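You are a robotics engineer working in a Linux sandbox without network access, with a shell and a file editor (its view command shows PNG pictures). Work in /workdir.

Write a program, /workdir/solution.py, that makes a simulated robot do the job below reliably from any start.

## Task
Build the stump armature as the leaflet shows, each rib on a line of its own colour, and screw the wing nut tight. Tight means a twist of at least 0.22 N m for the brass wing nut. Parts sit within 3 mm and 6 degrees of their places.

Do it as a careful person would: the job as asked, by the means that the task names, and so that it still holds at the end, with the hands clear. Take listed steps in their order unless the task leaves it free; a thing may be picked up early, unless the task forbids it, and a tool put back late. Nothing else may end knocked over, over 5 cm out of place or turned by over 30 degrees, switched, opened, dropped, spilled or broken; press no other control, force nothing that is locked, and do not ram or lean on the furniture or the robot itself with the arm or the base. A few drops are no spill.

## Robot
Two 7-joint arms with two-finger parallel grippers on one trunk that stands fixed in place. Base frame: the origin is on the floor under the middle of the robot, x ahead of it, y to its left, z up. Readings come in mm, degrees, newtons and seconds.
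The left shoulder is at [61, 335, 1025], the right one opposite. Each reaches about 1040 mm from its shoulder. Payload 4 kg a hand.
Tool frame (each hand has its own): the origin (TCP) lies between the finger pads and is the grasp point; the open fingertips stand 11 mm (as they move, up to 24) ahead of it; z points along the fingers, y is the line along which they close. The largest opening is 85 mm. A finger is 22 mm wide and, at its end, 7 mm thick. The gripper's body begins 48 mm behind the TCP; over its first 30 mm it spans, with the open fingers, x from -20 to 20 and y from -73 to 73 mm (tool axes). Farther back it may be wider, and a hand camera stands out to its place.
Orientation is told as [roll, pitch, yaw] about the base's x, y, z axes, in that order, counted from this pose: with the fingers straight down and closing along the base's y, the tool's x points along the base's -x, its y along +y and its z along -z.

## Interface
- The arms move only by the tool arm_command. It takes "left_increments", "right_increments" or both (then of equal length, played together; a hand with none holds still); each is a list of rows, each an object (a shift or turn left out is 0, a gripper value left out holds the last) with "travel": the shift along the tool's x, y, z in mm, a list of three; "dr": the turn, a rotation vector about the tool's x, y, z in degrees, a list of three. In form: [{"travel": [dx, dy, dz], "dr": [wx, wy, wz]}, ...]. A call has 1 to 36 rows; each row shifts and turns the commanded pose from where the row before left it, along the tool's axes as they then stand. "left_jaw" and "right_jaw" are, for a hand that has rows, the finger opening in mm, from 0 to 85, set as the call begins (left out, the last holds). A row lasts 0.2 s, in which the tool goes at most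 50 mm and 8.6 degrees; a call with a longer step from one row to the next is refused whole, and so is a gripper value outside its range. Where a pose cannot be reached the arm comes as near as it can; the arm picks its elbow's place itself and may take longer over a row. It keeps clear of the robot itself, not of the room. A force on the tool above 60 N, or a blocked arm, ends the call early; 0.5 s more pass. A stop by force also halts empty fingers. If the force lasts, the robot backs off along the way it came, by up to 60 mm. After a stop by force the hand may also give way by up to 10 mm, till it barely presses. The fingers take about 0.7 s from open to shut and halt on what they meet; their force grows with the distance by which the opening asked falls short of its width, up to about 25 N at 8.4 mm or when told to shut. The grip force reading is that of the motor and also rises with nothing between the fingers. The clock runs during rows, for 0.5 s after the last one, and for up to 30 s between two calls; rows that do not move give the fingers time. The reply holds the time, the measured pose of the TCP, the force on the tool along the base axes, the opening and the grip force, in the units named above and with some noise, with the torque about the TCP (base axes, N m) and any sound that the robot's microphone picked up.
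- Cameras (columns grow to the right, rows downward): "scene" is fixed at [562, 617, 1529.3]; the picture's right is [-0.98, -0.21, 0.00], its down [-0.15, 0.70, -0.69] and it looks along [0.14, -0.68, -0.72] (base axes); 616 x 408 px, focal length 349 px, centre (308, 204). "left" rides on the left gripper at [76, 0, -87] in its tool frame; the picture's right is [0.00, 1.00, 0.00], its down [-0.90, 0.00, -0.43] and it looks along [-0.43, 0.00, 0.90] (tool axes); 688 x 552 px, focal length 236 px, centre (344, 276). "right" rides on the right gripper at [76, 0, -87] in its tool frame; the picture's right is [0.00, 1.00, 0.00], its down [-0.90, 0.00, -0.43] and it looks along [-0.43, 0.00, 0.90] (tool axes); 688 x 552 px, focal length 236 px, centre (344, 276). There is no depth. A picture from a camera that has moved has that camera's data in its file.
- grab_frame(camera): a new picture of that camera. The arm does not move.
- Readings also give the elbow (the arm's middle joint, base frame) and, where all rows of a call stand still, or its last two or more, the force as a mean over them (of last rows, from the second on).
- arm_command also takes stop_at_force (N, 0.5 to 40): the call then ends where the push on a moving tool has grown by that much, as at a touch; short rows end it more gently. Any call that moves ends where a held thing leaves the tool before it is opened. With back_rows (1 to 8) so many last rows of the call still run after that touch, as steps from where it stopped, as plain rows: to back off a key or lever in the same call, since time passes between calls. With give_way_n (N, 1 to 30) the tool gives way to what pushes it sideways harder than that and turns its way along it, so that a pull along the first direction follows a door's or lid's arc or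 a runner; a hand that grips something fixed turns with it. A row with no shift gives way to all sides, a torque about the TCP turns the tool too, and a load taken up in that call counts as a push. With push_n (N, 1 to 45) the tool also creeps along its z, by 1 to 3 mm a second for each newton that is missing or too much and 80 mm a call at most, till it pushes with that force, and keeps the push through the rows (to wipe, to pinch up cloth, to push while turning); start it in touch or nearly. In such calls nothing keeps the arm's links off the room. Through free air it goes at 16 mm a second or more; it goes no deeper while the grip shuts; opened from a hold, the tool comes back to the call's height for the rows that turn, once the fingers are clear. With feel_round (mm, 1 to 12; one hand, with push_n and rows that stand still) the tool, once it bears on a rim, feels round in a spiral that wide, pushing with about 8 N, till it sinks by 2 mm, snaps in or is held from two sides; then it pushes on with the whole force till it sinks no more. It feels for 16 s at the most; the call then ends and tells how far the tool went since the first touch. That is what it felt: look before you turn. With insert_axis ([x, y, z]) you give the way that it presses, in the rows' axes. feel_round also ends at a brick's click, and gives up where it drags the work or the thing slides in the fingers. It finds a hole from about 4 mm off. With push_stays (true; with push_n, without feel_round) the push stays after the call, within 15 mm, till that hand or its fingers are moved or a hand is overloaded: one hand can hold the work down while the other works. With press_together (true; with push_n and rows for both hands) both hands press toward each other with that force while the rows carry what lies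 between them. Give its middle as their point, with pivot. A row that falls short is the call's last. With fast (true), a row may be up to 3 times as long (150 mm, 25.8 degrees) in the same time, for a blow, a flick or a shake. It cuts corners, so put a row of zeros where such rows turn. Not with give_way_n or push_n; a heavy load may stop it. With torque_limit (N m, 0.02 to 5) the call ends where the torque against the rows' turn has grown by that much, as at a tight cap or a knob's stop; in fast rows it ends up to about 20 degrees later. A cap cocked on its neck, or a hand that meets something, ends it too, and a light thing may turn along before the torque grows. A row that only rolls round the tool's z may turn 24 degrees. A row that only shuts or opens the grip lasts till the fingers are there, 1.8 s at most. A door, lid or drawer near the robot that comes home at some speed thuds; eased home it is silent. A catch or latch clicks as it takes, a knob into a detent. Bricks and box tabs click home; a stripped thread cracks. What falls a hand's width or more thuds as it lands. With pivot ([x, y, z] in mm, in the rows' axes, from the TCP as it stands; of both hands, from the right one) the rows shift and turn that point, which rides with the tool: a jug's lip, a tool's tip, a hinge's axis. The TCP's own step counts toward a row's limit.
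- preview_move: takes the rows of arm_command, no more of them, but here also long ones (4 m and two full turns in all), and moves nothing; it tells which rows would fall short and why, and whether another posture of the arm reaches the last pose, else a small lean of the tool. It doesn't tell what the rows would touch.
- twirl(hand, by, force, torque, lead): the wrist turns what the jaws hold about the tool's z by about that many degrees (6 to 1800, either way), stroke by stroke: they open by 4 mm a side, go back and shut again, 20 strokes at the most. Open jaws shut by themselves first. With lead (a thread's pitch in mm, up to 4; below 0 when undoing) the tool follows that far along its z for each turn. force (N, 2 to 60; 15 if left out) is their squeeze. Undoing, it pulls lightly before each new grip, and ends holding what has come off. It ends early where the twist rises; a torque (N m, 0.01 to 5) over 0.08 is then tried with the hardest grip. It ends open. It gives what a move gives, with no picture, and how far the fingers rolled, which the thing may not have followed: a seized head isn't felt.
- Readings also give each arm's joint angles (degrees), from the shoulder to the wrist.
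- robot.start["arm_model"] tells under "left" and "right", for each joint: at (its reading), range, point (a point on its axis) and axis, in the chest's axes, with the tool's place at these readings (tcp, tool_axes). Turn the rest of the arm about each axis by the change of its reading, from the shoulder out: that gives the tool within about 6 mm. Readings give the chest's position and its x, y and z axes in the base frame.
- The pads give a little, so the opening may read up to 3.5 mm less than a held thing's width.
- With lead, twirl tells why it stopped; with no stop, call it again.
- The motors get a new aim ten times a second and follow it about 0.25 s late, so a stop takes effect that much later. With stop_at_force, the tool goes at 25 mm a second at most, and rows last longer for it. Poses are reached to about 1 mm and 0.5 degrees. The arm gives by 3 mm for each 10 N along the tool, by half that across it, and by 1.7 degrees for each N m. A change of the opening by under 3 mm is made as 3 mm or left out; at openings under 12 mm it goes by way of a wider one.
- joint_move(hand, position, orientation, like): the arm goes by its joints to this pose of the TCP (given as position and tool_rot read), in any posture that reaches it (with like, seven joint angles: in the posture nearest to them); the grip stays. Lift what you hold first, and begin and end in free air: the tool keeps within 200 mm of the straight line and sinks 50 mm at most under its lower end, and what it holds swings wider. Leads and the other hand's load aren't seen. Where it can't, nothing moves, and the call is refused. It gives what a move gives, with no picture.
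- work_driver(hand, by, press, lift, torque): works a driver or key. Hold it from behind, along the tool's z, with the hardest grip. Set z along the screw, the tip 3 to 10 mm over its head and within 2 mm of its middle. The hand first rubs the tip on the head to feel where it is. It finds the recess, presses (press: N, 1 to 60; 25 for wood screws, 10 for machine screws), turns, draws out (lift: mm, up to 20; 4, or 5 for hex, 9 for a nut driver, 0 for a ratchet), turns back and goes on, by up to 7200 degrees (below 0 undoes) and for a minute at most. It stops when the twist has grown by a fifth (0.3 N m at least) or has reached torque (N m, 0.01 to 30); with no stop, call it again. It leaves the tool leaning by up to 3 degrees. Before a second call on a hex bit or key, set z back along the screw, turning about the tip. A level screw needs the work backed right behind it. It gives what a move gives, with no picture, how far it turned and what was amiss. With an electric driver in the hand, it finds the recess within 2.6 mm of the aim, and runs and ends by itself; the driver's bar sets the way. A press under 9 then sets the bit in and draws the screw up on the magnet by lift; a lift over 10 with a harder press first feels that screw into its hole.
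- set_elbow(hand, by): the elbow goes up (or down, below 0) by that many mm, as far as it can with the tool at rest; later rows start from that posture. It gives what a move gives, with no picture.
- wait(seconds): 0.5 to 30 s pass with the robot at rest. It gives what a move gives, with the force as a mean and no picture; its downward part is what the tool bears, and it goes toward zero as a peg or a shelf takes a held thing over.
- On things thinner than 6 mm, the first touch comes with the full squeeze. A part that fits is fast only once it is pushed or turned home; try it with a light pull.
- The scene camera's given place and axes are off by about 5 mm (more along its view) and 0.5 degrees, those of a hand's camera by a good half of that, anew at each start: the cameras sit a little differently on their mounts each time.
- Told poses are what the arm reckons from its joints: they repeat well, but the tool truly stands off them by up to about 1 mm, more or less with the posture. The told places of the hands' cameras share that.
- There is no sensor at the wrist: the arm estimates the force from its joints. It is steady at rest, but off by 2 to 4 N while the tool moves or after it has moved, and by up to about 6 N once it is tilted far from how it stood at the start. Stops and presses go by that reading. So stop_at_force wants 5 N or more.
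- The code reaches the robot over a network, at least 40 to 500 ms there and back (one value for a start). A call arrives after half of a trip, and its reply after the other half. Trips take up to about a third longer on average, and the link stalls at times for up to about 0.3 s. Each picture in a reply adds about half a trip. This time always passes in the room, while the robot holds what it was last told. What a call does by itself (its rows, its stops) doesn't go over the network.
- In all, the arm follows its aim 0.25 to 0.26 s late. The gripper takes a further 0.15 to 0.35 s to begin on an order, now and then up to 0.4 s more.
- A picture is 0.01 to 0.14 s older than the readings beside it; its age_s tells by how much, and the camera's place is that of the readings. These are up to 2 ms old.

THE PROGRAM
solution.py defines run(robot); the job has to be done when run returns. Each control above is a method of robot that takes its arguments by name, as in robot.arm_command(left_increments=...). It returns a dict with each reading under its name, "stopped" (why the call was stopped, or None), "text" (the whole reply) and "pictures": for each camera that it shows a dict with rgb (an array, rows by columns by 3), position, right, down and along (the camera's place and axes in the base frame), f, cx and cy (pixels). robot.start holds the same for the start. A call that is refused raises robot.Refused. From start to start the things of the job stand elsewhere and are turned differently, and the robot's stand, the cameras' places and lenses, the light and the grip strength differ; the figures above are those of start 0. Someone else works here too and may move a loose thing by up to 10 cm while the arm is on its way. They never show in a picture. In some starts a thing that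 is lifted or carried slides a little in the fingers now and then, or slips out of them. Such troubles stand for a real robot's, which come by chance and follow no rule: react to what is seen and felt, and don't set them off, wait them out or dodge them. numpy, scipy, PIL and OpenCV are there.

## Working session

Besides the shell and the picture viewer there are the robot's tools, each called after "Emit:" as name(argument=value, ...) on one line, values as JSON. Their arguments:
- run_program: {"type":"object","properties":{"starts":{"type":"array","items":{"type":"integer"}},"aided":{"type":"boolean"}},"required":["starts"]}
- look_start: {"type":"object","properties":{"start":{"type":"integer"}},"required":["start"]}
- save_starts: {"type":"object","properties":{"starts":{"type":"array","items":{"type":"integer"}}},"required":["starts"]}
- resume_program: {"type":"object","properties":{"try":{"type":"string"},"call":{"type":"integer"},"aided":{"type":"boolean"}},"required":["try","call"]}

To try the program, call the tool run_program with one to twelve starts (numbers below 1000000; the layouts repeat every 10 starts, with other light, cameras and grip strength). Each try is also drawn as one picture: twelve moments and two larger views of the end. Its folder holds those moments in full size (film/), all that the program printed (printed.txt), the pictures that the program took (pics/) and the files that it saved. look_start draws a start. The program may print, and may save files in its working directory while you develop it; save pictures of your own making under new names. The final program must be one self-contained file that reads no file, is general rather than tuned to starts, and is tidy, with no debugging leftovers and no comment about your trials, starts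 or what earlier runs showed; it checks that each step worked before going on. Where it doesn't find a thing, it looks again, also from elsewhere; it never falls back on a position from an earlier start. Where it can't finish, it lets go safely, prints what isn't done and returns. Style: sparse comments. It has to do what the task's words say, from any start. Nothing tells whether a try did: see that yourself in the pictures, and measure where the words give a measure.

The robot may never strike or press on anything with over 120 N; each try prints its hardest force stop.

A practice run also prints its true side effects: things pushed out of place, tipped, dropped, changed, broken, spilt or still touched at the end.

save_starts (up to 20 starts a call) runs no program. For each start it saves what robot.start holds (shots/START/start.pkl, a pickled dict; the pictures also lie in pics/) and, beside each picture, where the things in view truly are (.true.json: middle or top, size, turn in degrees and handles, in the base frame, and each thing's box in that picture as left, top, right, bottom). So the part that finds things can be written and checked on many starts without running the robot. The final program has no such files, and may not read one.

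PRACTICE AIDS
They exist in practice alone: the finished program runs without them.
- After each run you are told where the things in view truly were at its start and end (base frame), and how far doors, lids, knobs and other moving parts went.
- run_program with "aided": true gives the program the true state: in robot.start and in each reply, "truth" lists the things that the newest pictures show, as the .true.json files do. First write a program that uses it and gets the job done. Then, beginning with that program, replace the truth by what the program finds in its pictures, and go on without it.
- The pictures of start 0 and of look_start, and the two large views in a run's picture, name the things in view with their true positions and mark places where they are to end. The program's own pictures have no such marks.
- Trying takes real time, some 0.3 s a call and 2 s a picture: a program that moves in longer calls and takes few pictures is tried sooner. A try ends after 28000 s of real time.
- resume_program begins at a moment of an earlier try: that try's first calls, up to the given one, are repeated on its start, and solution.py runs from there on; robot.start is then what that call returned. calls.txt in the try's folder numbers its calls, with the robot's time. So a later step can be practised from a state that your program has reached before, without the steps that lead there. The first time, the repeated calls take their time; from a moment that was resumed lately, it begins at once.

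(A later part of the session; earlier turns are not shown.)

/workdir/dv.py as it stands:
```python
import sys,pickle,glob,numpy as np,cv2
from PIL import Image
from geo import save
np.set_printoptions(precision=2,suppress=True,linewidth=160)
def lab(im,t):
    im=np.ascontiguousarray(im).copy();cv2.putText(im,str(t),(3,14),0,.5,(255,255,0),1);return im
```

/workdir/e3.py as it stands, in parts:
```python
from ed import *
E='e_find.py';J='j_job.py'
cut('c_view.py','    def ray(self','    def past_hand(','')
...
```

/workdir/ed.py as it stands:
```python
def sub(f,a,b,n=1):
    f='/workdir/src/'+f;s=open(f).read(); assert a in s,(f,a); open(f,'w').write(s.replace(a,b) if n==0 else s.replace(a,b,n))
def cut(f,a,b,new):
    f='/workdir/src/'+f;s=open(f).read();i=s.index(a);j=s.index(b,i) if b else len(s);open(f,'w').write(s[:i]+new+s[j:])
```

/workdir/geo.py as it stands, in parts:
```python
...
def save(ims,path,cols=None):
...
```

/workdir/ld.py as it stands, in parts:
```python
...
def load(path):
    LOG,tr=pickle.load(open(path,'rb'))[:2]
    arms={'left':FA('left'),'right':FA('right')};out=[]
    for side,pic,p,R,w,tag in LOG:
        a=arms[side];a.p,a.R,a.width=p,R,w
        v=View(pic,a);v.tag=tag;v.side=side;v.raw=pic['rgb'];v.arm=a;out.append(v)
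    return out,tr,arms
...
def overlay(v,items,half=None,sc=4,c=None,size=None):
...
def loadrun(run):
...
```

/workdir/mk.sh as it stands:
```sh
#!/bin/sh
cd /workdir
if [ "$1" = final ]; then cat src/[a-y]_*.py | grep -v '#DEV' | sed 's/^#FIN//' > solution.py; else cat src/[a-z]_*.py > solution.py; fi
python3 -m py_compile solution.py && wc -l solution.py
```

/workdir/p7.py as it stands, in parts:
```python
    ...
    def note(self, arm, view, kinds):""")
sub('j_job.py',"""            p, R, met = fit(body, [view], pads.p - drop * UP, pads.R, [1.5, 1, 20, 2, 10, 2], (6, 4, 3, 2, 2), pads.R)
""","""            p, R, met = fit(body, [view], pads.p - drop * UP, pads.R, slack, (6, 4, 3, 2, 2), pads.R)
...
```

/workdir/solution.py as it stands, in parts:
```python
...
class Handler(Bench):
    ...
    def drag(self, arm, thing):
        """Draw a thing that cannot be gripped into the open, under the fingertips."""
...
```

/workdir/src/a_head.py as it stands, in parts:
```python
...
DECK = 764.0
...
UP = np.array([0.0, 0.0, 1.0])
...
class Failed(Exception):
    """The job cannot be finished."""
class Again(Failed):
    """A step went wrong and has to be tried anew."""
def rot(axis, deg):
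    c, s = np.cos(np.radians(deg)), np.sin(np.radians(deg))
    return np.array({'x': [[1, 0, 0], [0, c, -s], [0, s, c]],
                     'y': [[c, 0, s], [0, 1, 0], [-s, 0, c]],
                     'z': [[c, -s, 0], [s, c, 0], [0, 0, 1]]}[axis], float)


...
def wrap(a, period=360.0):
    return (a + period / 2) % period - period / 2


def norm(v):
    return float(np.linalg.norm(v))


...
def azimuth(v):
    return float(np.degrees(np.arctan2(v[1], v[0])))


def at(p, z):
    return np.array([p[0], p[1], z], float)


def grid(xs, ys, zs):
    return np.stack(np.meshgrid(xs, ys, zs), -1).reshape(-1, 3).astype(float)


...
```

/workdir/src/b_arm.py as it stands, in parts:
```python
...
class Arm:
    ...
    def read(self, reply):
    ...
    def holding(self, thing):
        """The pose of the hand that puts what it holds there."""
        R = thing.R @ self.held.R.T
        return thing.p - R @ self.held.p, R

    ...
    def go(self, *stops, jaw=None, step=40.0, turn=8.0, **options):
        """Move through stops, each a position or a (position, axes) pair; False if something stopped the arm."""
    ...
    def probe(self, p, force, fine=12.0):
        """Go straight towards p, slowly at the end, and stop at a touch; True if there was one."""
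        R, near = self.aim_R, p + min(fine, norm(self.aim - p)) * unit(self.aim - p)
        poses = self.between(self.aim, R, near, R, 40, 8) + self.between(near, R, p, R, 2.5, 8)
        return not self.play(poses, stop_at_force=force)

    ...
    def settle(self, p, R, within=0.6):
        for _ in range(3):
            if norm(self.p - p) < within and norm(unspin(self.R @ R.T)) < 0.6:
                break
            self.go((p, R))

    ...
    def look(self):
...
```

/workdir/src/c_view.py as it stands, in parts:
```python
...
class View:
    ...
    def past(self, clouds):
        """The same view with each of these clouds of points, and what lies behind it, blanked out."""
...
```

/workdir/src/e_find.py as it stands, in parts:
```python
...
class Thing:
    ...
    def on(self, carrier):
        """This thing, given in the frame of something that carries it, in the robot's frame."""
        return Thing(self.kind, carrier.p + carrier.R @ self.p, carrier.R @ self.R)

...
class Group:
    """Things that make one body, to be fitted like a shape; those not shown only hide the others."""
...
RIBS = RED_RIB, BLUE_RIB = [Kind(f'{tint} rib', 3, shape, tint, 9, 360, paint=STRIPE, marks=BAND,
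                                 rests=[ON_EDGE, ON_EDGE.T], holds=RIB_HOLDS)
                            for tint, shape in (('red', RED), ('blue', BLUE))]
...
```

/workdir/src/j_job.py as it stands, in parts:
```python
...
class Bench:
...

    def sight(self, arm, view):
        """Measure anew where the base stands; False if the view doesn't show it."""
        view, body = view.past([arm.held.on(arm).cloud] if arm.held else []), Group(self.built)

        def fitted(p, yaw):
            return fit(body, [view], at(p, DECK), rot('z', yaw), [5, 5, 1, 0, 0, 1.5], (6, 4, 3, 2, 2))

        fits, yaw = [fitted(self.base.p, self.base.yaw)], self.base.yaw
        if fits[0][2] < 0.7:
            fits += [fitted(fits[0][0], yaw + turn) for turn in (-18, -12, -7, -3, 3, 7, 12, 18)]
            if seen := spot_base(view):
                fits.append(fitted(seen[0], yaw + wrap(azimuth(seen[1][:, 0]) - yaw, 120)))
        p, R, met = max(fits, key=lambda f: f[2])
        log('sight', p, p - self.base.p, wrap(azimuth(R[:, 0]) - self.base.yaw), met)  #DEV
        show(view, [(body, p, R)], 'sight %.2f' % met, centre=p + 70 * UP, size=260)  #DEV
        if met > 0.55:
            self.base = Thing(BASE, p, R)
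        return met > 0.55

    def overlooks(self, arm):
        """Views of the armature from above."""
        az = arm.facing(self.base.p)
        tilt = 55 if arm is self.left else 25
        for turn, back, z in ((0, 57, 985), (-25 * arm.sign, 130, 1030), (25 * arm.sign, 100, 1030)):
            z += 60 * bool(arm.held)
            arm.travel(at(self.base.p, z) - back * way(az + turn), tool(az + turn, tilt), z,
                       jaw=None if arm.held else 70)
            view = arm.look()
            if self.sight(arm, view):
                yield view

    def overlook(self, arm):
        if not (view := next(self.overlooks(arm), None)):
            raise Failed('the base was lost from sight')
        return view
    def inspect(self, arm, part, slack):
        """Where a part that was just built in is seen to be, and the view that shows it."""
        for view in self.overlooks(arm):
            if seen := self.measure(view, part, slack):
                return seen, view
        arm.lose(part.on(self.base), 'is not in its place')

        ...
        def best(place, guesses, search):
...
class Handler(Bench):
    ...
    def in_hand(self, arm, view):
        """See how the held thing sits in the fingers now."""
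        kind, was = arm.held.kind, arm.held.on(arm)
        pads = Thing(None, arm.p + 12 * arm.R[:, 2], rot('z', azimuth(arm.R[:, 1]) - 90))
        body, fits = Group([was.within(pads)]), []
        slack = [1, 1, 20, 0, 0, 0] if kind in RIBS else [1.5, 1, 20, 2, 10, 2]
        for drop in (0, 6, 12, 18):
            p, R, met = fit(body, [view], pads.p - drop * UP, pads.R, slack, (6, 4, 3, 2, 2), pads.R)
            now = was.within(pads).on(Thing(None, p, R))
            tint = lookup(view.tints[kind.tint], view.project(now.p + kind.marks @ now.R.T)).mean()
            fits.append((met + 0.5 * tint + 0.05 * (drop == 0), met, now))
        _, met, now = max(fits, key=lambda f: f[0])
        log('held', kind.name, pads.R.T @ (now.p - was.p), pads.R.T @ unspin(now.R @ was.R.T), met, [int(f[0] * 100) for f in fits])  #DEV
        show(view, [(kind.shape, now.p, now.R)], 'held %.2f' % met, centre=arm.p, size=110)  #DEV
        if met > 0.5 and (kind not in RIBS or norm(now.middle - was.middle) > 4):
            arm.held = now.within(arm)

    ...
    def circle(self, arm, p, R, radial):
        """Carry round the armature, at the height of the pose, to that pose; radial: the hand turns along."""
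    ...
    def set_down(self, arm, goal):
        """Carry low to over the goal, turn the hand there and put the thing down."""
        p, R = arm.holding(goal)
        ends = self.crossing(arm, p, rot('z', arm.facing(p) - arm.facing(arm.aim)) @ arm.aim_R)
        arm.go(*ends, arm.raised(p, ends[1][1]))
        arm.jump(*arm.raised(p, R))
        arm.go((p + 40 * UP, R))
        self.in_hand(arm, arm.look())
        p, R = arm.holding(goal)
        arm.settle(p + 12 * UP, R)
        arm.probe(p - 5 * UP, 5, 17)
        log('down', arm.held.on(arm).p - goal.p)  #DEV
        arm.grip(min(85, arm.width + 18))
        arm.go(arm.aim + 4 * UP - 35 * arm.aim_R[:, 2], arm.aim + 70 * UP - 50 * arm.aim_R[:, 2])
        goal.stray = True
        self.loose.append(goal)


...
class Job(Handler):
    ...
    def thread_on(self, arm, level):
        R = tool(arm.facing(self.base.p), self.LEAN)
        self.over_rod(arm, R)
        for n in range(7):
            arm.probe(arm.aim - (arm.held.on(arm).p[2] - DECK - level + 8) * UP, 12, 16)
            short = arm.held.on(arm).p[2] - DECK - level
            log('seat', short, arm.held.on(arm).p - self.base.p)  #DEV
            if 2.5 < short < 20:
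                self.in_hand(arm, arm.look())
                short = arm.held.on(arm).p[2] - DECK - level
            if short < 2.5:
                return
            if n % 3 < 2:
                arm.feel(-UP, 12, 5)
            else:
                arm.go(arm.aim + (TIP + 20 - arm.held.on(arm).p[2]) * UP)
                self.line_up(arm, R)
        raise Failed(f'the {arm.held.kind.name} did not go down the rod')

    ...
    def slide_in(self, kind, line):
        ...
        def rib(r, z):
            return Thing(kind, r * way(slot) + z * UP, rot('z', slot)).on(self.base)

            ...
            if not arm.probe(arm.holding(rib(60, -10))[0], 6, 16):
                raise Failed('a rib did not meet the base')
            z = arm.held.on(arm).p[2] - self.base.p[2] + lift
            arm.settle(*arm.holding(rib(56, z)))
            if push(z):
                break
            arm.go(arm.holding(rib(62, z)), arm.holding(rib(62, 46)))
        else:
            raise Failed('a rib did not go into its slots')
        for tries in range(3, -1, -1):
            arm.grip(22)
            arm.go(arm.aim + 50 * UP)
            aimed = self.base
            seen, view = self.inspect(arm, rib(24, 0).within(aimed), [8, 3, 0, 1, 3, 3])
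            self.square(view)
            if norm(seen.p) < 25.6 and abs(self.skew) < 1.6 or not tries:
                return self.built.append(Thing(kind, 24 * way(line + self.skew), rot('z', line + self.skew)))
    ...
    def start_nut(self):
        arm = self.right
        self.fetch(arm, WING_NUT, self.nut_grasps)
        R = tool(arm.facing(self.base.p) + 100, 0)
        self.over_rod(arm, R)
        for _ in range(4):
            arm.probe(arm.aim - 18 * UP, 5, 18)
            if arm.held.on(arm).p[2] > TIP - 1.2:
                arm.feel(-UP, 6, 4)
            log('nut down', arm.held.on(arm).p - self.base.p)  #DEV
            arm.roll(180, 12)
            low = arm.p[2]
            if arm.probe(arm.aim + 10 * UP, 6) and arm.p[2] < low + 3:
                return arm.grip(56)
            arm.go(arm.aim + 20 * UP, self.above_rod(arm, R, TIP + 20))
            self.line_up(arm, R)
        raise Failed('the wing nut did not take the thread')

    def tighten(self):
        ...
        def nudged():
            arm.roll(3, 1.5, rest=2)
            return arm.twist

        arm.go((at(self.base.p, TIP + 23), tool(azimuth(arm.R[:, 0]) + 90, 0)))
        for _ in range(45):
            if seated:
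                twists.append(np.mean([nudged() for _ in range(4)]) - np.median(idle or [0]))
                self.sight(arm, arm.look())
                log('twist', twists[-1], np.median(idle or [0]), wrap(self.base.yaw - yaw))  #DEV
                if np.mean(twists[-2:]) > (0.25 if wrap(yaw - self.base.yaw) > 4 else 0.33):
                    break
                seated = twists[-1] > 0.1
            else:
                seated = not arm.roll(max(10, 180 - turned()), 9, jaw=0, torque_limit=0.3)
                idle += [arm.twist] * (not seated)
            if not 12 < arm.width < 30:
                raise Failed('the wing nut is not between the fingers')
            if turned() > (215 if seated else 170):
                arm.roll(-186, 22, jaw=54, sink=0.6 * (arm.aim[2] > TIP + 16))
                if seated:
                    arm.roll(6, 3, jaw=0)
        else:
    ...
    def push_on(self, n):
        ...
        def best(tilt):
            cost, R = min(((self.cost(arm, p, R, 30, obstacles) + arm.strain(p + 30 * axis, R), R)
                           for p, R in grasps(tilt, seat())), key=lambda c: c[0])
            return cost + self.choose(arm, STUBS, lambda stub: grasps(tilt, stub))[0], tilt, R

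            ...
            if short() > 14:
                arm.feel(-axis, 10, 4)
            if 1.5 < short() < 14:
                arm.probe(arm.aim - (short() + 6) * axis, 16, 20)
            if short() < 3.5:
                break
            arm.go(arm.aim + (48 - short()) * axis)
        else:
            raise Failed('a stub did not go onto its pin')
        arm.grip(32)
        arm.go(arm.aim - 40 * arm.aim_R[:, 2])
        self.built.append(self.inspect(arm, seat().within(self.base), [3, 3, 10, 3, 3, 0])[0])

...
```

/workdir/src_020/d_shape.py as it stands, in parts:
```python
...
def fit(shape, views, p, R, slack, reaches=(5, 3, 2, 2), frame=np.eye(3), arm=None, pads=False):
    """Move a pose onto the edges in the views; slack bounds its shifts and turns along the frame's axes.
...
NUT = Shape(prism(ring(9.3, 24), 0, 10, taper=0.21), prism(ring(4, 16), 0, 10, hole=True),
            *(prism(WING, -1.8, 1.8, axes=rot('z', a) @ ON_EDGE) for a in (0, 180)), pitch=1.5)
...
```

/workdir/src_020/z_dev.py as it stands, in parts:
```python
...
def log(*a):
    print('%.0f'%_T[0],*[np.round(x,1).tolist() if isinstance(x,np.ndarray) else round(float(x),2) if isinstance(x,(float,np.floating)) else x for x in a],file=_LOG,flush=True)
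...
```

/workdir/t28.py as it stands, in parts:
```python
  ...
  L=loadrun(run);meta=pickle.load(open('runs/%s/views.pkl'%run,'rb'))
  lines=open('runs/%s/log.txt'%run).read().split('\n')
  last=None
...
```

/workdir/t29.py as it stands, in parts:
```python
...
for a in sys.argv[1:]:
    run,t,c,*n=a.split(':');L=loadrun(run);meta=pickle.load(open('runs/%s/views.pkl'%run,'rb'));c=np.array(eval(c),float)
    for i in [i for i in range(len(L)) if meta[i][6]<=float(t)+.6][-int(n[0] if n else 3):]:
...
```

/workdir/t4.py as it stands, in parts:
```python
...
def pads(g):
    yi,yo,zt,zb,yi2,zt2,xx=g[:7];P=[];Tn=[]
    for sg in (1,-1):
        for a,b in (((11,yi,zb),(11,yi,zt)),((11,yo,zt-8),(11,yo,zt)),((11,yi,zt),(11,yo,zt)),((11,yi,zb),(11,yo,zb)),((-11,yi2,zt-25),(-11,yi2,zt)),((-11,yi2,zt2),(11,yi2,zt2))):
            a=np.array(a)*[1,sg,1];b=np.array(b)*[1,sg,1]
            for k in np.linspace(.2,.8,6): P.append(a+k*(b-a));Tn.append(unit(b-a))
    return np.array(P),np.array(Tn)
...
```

```bash
cd /workdir; cat > t36.py <<'EOF'
import re,sys,glob,numpy as np
import matplotlib;matplotlib.use('Agg');import matplotlib.pyplot as plt
fin={'022_start50':3,'022_start51':39,'022_start52':44,'022_start53':32,'022_start55':32,'022_start56':38,'022_start57':43,'022_start58':40,'022_start59':38}
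fig,ax=plt.subplots(3,3,figsize=(16,10))
for a,(r,f) in zip(ax.flat,fin.items()):
    L=open('runs/%s/log.txt'%r).read();L=L[L.index('STEP 16'):L.index('STEP 17')].splitlines()
    rows=[];stroke=0
    for l in L:
        m=re.search(r' T (\S+) w (\S+) \[(.*?)\] +(.*)',l)
        if not m: continue
        q=eval(m[3])
        if float(m[2])>50: stroke+=1;continue
        rows.append((stroke,q[6],float(m[1]),'torque_limit' in m[4],'stopped' in m[4]))
    rows=np.array(rows,float);ang=rows[:,1]/.93-180*rows[:,0];ang=ang-ang[-1]+f
    for s in np.unique(rows[:,0]):
        k=rows[:,0]==s;a.plot(ang[k],rows[k,2],'.-')
    k=rows[:,3]>0;a.plot(ang[k],rows[k,2],'ks',mfc='none');k=rows[:,4]>0;a.plot(ang[k],rows[k,2],'rx',ms=12)
    a.set_xlim(700,-20);a.set_ylim(-.35,.85);a.grid();a.set_title(r)
plt.tight_layout();plt.savefig('v/a.png',dpi=80)
EOF
python3 t36.py
```

```text
Traceback (most recent call last):
  File "/workdir/t36.py", line 2, in <module>
    import matplotlib;matplotlib.use('Agg');import matplotlib.pyplot as plt
    ^^^^^^^^^^^^^^^^^
ModuleNotFoundError: No module named 'matplotlib'
```

```bash
cd /workdir; cat > t36.py <<'EOF'
import re,sys,glob,numpy as np,cv2
fin=eval(sys.argv[1]) if len(sys.argv)>1 else {'022_start50':3,'022_start51':39,'022_start52':44,'022_start53':32,'022_start55':32,'022_start56':38,'022_start57':43,'022_start58':40,'022_start59':38}
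ims=[]
for r,f in fin.items():
    L=open('runs/%s/log.txt'%r).read();L=L[L.index('STEP 16'):].split('STEP 17')[0].splitlines()
    rows=[];stroke=0
    for l in L:
        m=re.search(r' T (\S+) w (\S+) \[(.*?)\] +(.*)',l)
        if not m: continue
        q=eval(m[3])
        if float(m[2])>50: stroke+=1;continue
        rows.append((stroke,q[6],float(m[1]),'torque_limit' in m[4],'stopped' in m[4]))
    rows=np.array(rows,float);ang=rows[:,1]/.97-180*rows[:,0];ang=ang-ang[-1]+f
    im=np.full((300,520,3),255,np.uint8);X=lambda a:int(510-(a+20)*.9);Y=lambda t:int(220-t*240)
    for t in (0,.22,.5): cv2.line(im,(0,Y(t)),(520,Y(t)),(190,190,190))
    for a in range(0,540,90): cv2.line(im,(X(a),0),(X(a),300),(220,220,220));cv2.putText(im,str(a),(X(a)-25,295),0,.4,(0,0,0))
    for a,(s,q,t,ro,st) in zip(ang,rows): cv2.circle(im,(X(a),Y(t)),5 if ro else 3,(0,0,255) if st else [(200,0,0),(0,140,0)][int(s)%2],1 if ro else -1)
    cv2.putText(im,r,(5,15),0,.5,(0,0,0));ims.append(im)
ims+=[ims[0]*0]*(-len(ims)%3)
cv2.imwrite('v/a.png',np.vstack([np.hstack(ims[i:i+3]) for i in range(0,len(ims),3)]))
EOF
python3 t36.py
```

```text
(no output)
```

View /workdir/v/a.png

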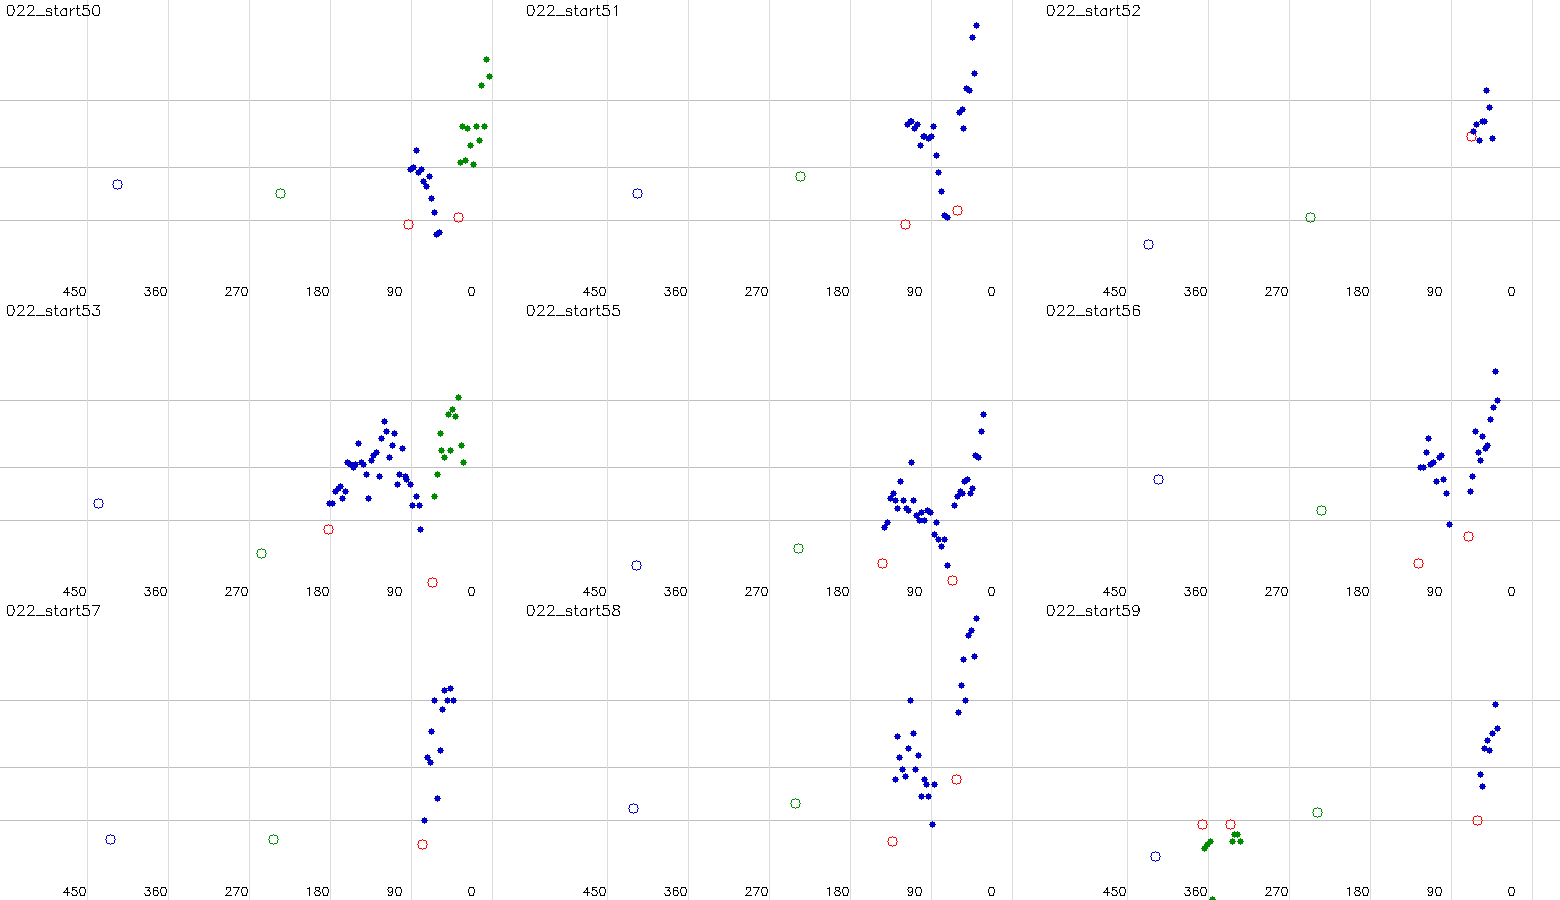

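```bash
cd /workdir; cat > t37.py <<'EOF'
from ld import *
import re
run=sys.argv[1];L=loadrun(run);meta=pickle.load(open('runs/%s/views.pkl'%run,'rb'))
T=open('runs/%s/log.txt'%run).read();T=T[T.index('STEP 16'):].split('STEP 17')[0]
tw=[(int(m[0]),float(m[1])) for m in re.findall(r'(\d+) twist (\S+)',T)]
ims=[]
for t,x in tw:
    i=min(range(len(meta)),key=lambda i:abs(meta[i][6]-t));v=L[i]
    az=azimuth(v.R[:,0]);best=max((fit(NUT,[v],at(v.p,918.6),rot('z',az+a),[1,1,2,0,0,15],(4,3,2,2)) for a in range(-40,41,10)),key=lambda f:f[2])
    print(t,'twist',x,'w',v.width,'hand az %.0f'%az,'nut az %.0f'%azimuth(best[1][:,0]),'rel %.0f'%wrap(azimuth(best[1][:,0])-az,180),np.round(best[0],1),'%.2f'%best[2])
    ims.append(lab(overlay(v,[],c=at(v.p,930),half=50,size=260),'%.2f'%x))
ims+=[ims[0]*0]*(-len(ims)%6)
Image.fromarray(np.vstack([np.hstack(ims[i:i+6]) for i in range(0,len(ims),6)])).save('v/a.jpg',quality=90)
EOF
python3 t37.py 022_start53
```

```text
720 twist 0.13 w 16.8 hand az 41 nut az 18 rel -22 [ 635.7 -104.8  917.5] 0.55
728 twist 0.18 w 16.5 hand az 29 nut az 1 rel -28 [ 635.1 -105.   919. ] 0.54
735 twist 0.28 w 16.8 hand az 17 nut az -4 rel -21 [ 635.1 -104.1  918.1] 0.51
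742 twist 0.22 w 16.8 hand az 5 nut az -38 rel -43 [ 634.8 -104.4  918.9] 0.50
749 twist 0.28 w 17.2 hand az -7 nut az -25 rel -19 [ 634.6 -103.6  918.4] 0.53
756 twist 0.38 w 17.2 hand az -19 nut az -34 rel -15 [ 634.7 -102.8  918.5] 0.52
763 twist 0.28 w 17.5 hand az -30 nut az -38 rel -7 [ 635.7 -103.2  917. ] 0.77
770 twist 0.23 w 18.0 hand az -43 nut az -38 rel 5 [ 636.3 -103.3  917.4] 0.81
777 twist 0.07 w 17.2 hand az -55 nut az -38 rel 17 [ 636.1 -103.5  918.2] 0.79
793 twist 0.27 w 17.2 hand az 107 nut az 141 rel 34 [ 637.3 -102.3  918.7] 0.82
800 twist 0.39 w 17.5 hand az 94 nut az 127 rel 33 [ 637.7 -102.5  918.6] 0.82
807 twist 0.4 w 17.5 hand az 83 nut az 115 rel 32 [ 637.8 -102.5  918.5] 0.83
```

View /workdir/v/a.jpg

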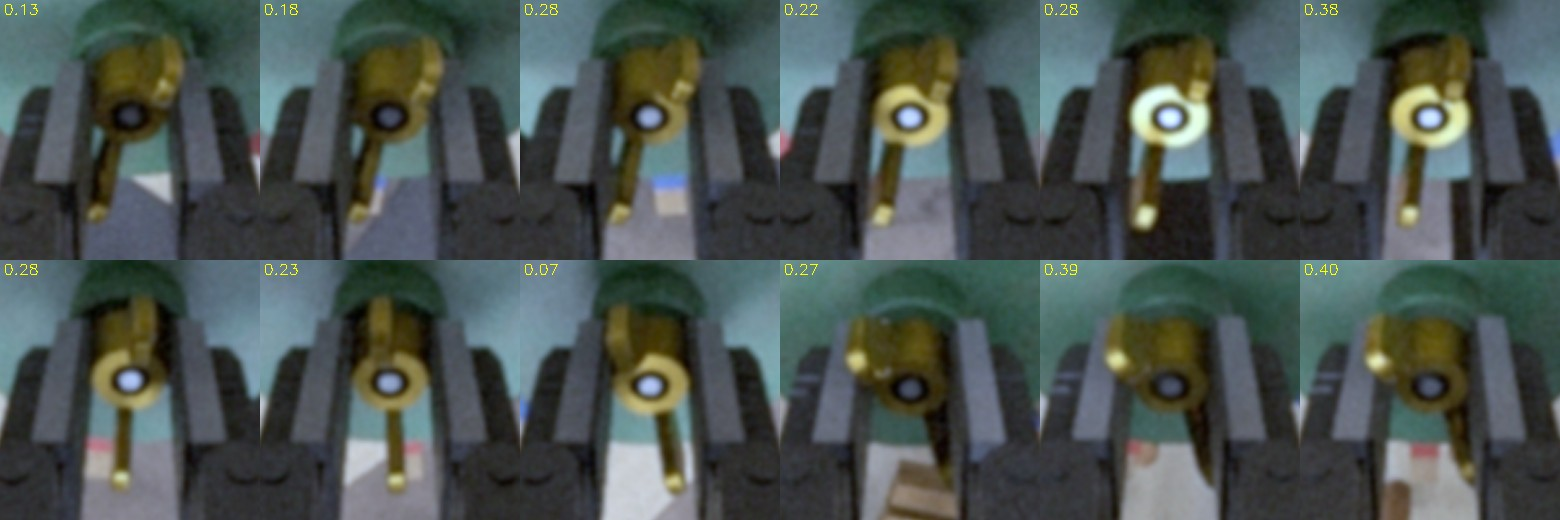

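```bash
cd /workdir; cat > e4.py <<'EOF'
from ed import *
J='j_job.py'
sub(J,'''            view = arm.look()
            self.in_hand(arm, view)
            self.sight(arm, view)
            arm.go(arm.holding(rib(60, 14)))
            if not arm.probe(arm.holding(rib(60, -10))[0], 6, 16):
                raise Failed('a rib did not meet the base')
''','''            self.sight(arm, arm.look())
            arm.go(arm.holding(rib(60, 22)))
            if not arm.probe(arm.holding(rib(60, -12))[0], 6, 34):
                raise Again('a rib did not meet the base')
''')
sub(J,"raise Failed('a rib did not go into its slots')","raise Again('a rib did not go into its slots')")
sub(J,"raise Failed(f'the {arm.held.kind.name} did not go down the rod')","raise Again(f'the {arm.held.kind.name} did not go down the rod')")
sub(J,"raise Failed('the wing nut did not take the thread')","raise Again('the wing nut did not take the thread')")
sub(J,"raise Failed('a stub did not go onto its pin')","raise Again('a stub did not go onto its pin')")
sub(J,'''        slack = [1, 1, 20, 0, 0, 0] if kind in RIBS else [1.5, 1, 20, 2, 10, 2]
''','')
sub(J,'pads.R, slack, (6, 4, 3, 2, 2), pads.R)','pads.R, [1.5, 1, 20, 2, 10, 2], (6, 4, 3, 2, 2), pads.R)')
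sub(J,'if met > 0.5 and (kind not in RIBS or norm(now.middle - was.middle) > 4):','if met > 0.5:')
sub(J,'''        arm.go((p + 40 * UP, R))
        self.in_hand(arm, arm.look())
        p, R = arm.holding(goal)
        arm.settle(p + 12 * UP, R)
        arm.probe(p - 5 * UP, 5, 17)
''','''        arm.go((p + 25 * UP, R))
        if arm.probe(p - 10 * UP, 5, 35) and arm.p[2] > p[2] + 3:
            arm.probe(p - 10 * UP, 7, 35)
''')
sub(J,'''    def sight(self, arm, view):
        """Measure anew where the base stands; False if the view doesn't show it."""
        view, body = view.past([arm.held.on(arm).cloud] if arm.held else []), Group(self.built)
''','''    def sight(self, arm, view, *added):
        """Measure anew where the base stands, behind any part just added; False if the view doesn't show it."""
        view = view.past([arm.held.on(arm).cloud] if arm.held else [])
        body = Group([*self.built, *added], range(len(self.built)))
''')
sub(J,'def overlooks(self, arm):','def overlooks(self, arm, *added):')
sub(J,'''            if self.sight(arm, view):
                yield view''','''            if self.sight(arm, view, *added):
                yield view''')
sub(J,'for view in self.overlooks(arm):\n            if seen','for view in self.overlooks(arm, part):\n            if seen')
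sub(J,'''                if np.mean(twists[-2:]) > (0.25''','''                if max(np.mean(twists[-2:]), twists[-1] - 0.15) > (0.25''')
EOF
python3 e4.py; ./mk.sh
cat > t38.py <<'EOF'
from ld import *
K={k.name:k for k in [*globals().values()] if isinstance(k,Kind)}
up=lambda t:Thing(K[t[0]],t[1],t[2])
for run in sys.argv[1:]:
  S=pickle.load(open('runs/%s/states.pkl'%run,'rb'));L=loadrun(run);meta=pickle.load(open('runs/%s/views.pkl'%run,'rb'));out=[]
  for n in (3,5,7,13,14):
    st=S[n+1];B=[up(t) for t in st['built']];b=up(st['base'])
    i=max(i for i in range(len(meta)) if meta[i][6]<=st['t']) if n!=13 else min(i for i in range(len(meta)) if meta[i][6]>st['t'])
    v=L[i];f=lambda g:fit(g,[v],at(b.p,DECK),b.R,[5,5,1,0,0,1.5],(6,4,3,2,2))[2]
    out.append('%d: %.2f %.2f %.2f'%(n,f(Group(B[:-1])),f(Group(B,range(len(B)-1))),f(Group(B))))
  print(run,*out,sep=' | ')
EOF
python3 t38.py 022_start5{0,1,3,8}
```

```text
1628 solution.py
022_start50 | 3: 0.77 0.84 0.88 | 5: 0.67 0.86 0.88 | 7: 0.60 0.80 0.83 | 13: 0.85 0.85 0.86 | 14: 0.63 0.83 0.84
022_start51 | 3: 0.74 0.85 0.87 | 5: 0.61 0.82 0.85 | 7: 0.59 0.78 0.79 | 13: 0.77 0.78 0.78 | 14: 0.58 0.79 0.80
022_start53 | 3: 0.76 0.87 0.88 | 5: 0.63 0.82 0.84 | 7: 0.57 0.79 0.82 | 13: 0.80 0.80 0.80 | 14: 0.59 0.79 0.80
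022_start58 | 3: 0.70 0.79 0.83 | 5: 0.62 0.81 0.84 | 7: 0.57 0.77 0.78 | 13: 0.79 0.79 0.79 | 14: 0.57 0.76 0.76
```

```bash
cd /workdir
./mk.sh; cat exp3.py >> solution.py
```

```text
1628 solution.py
```

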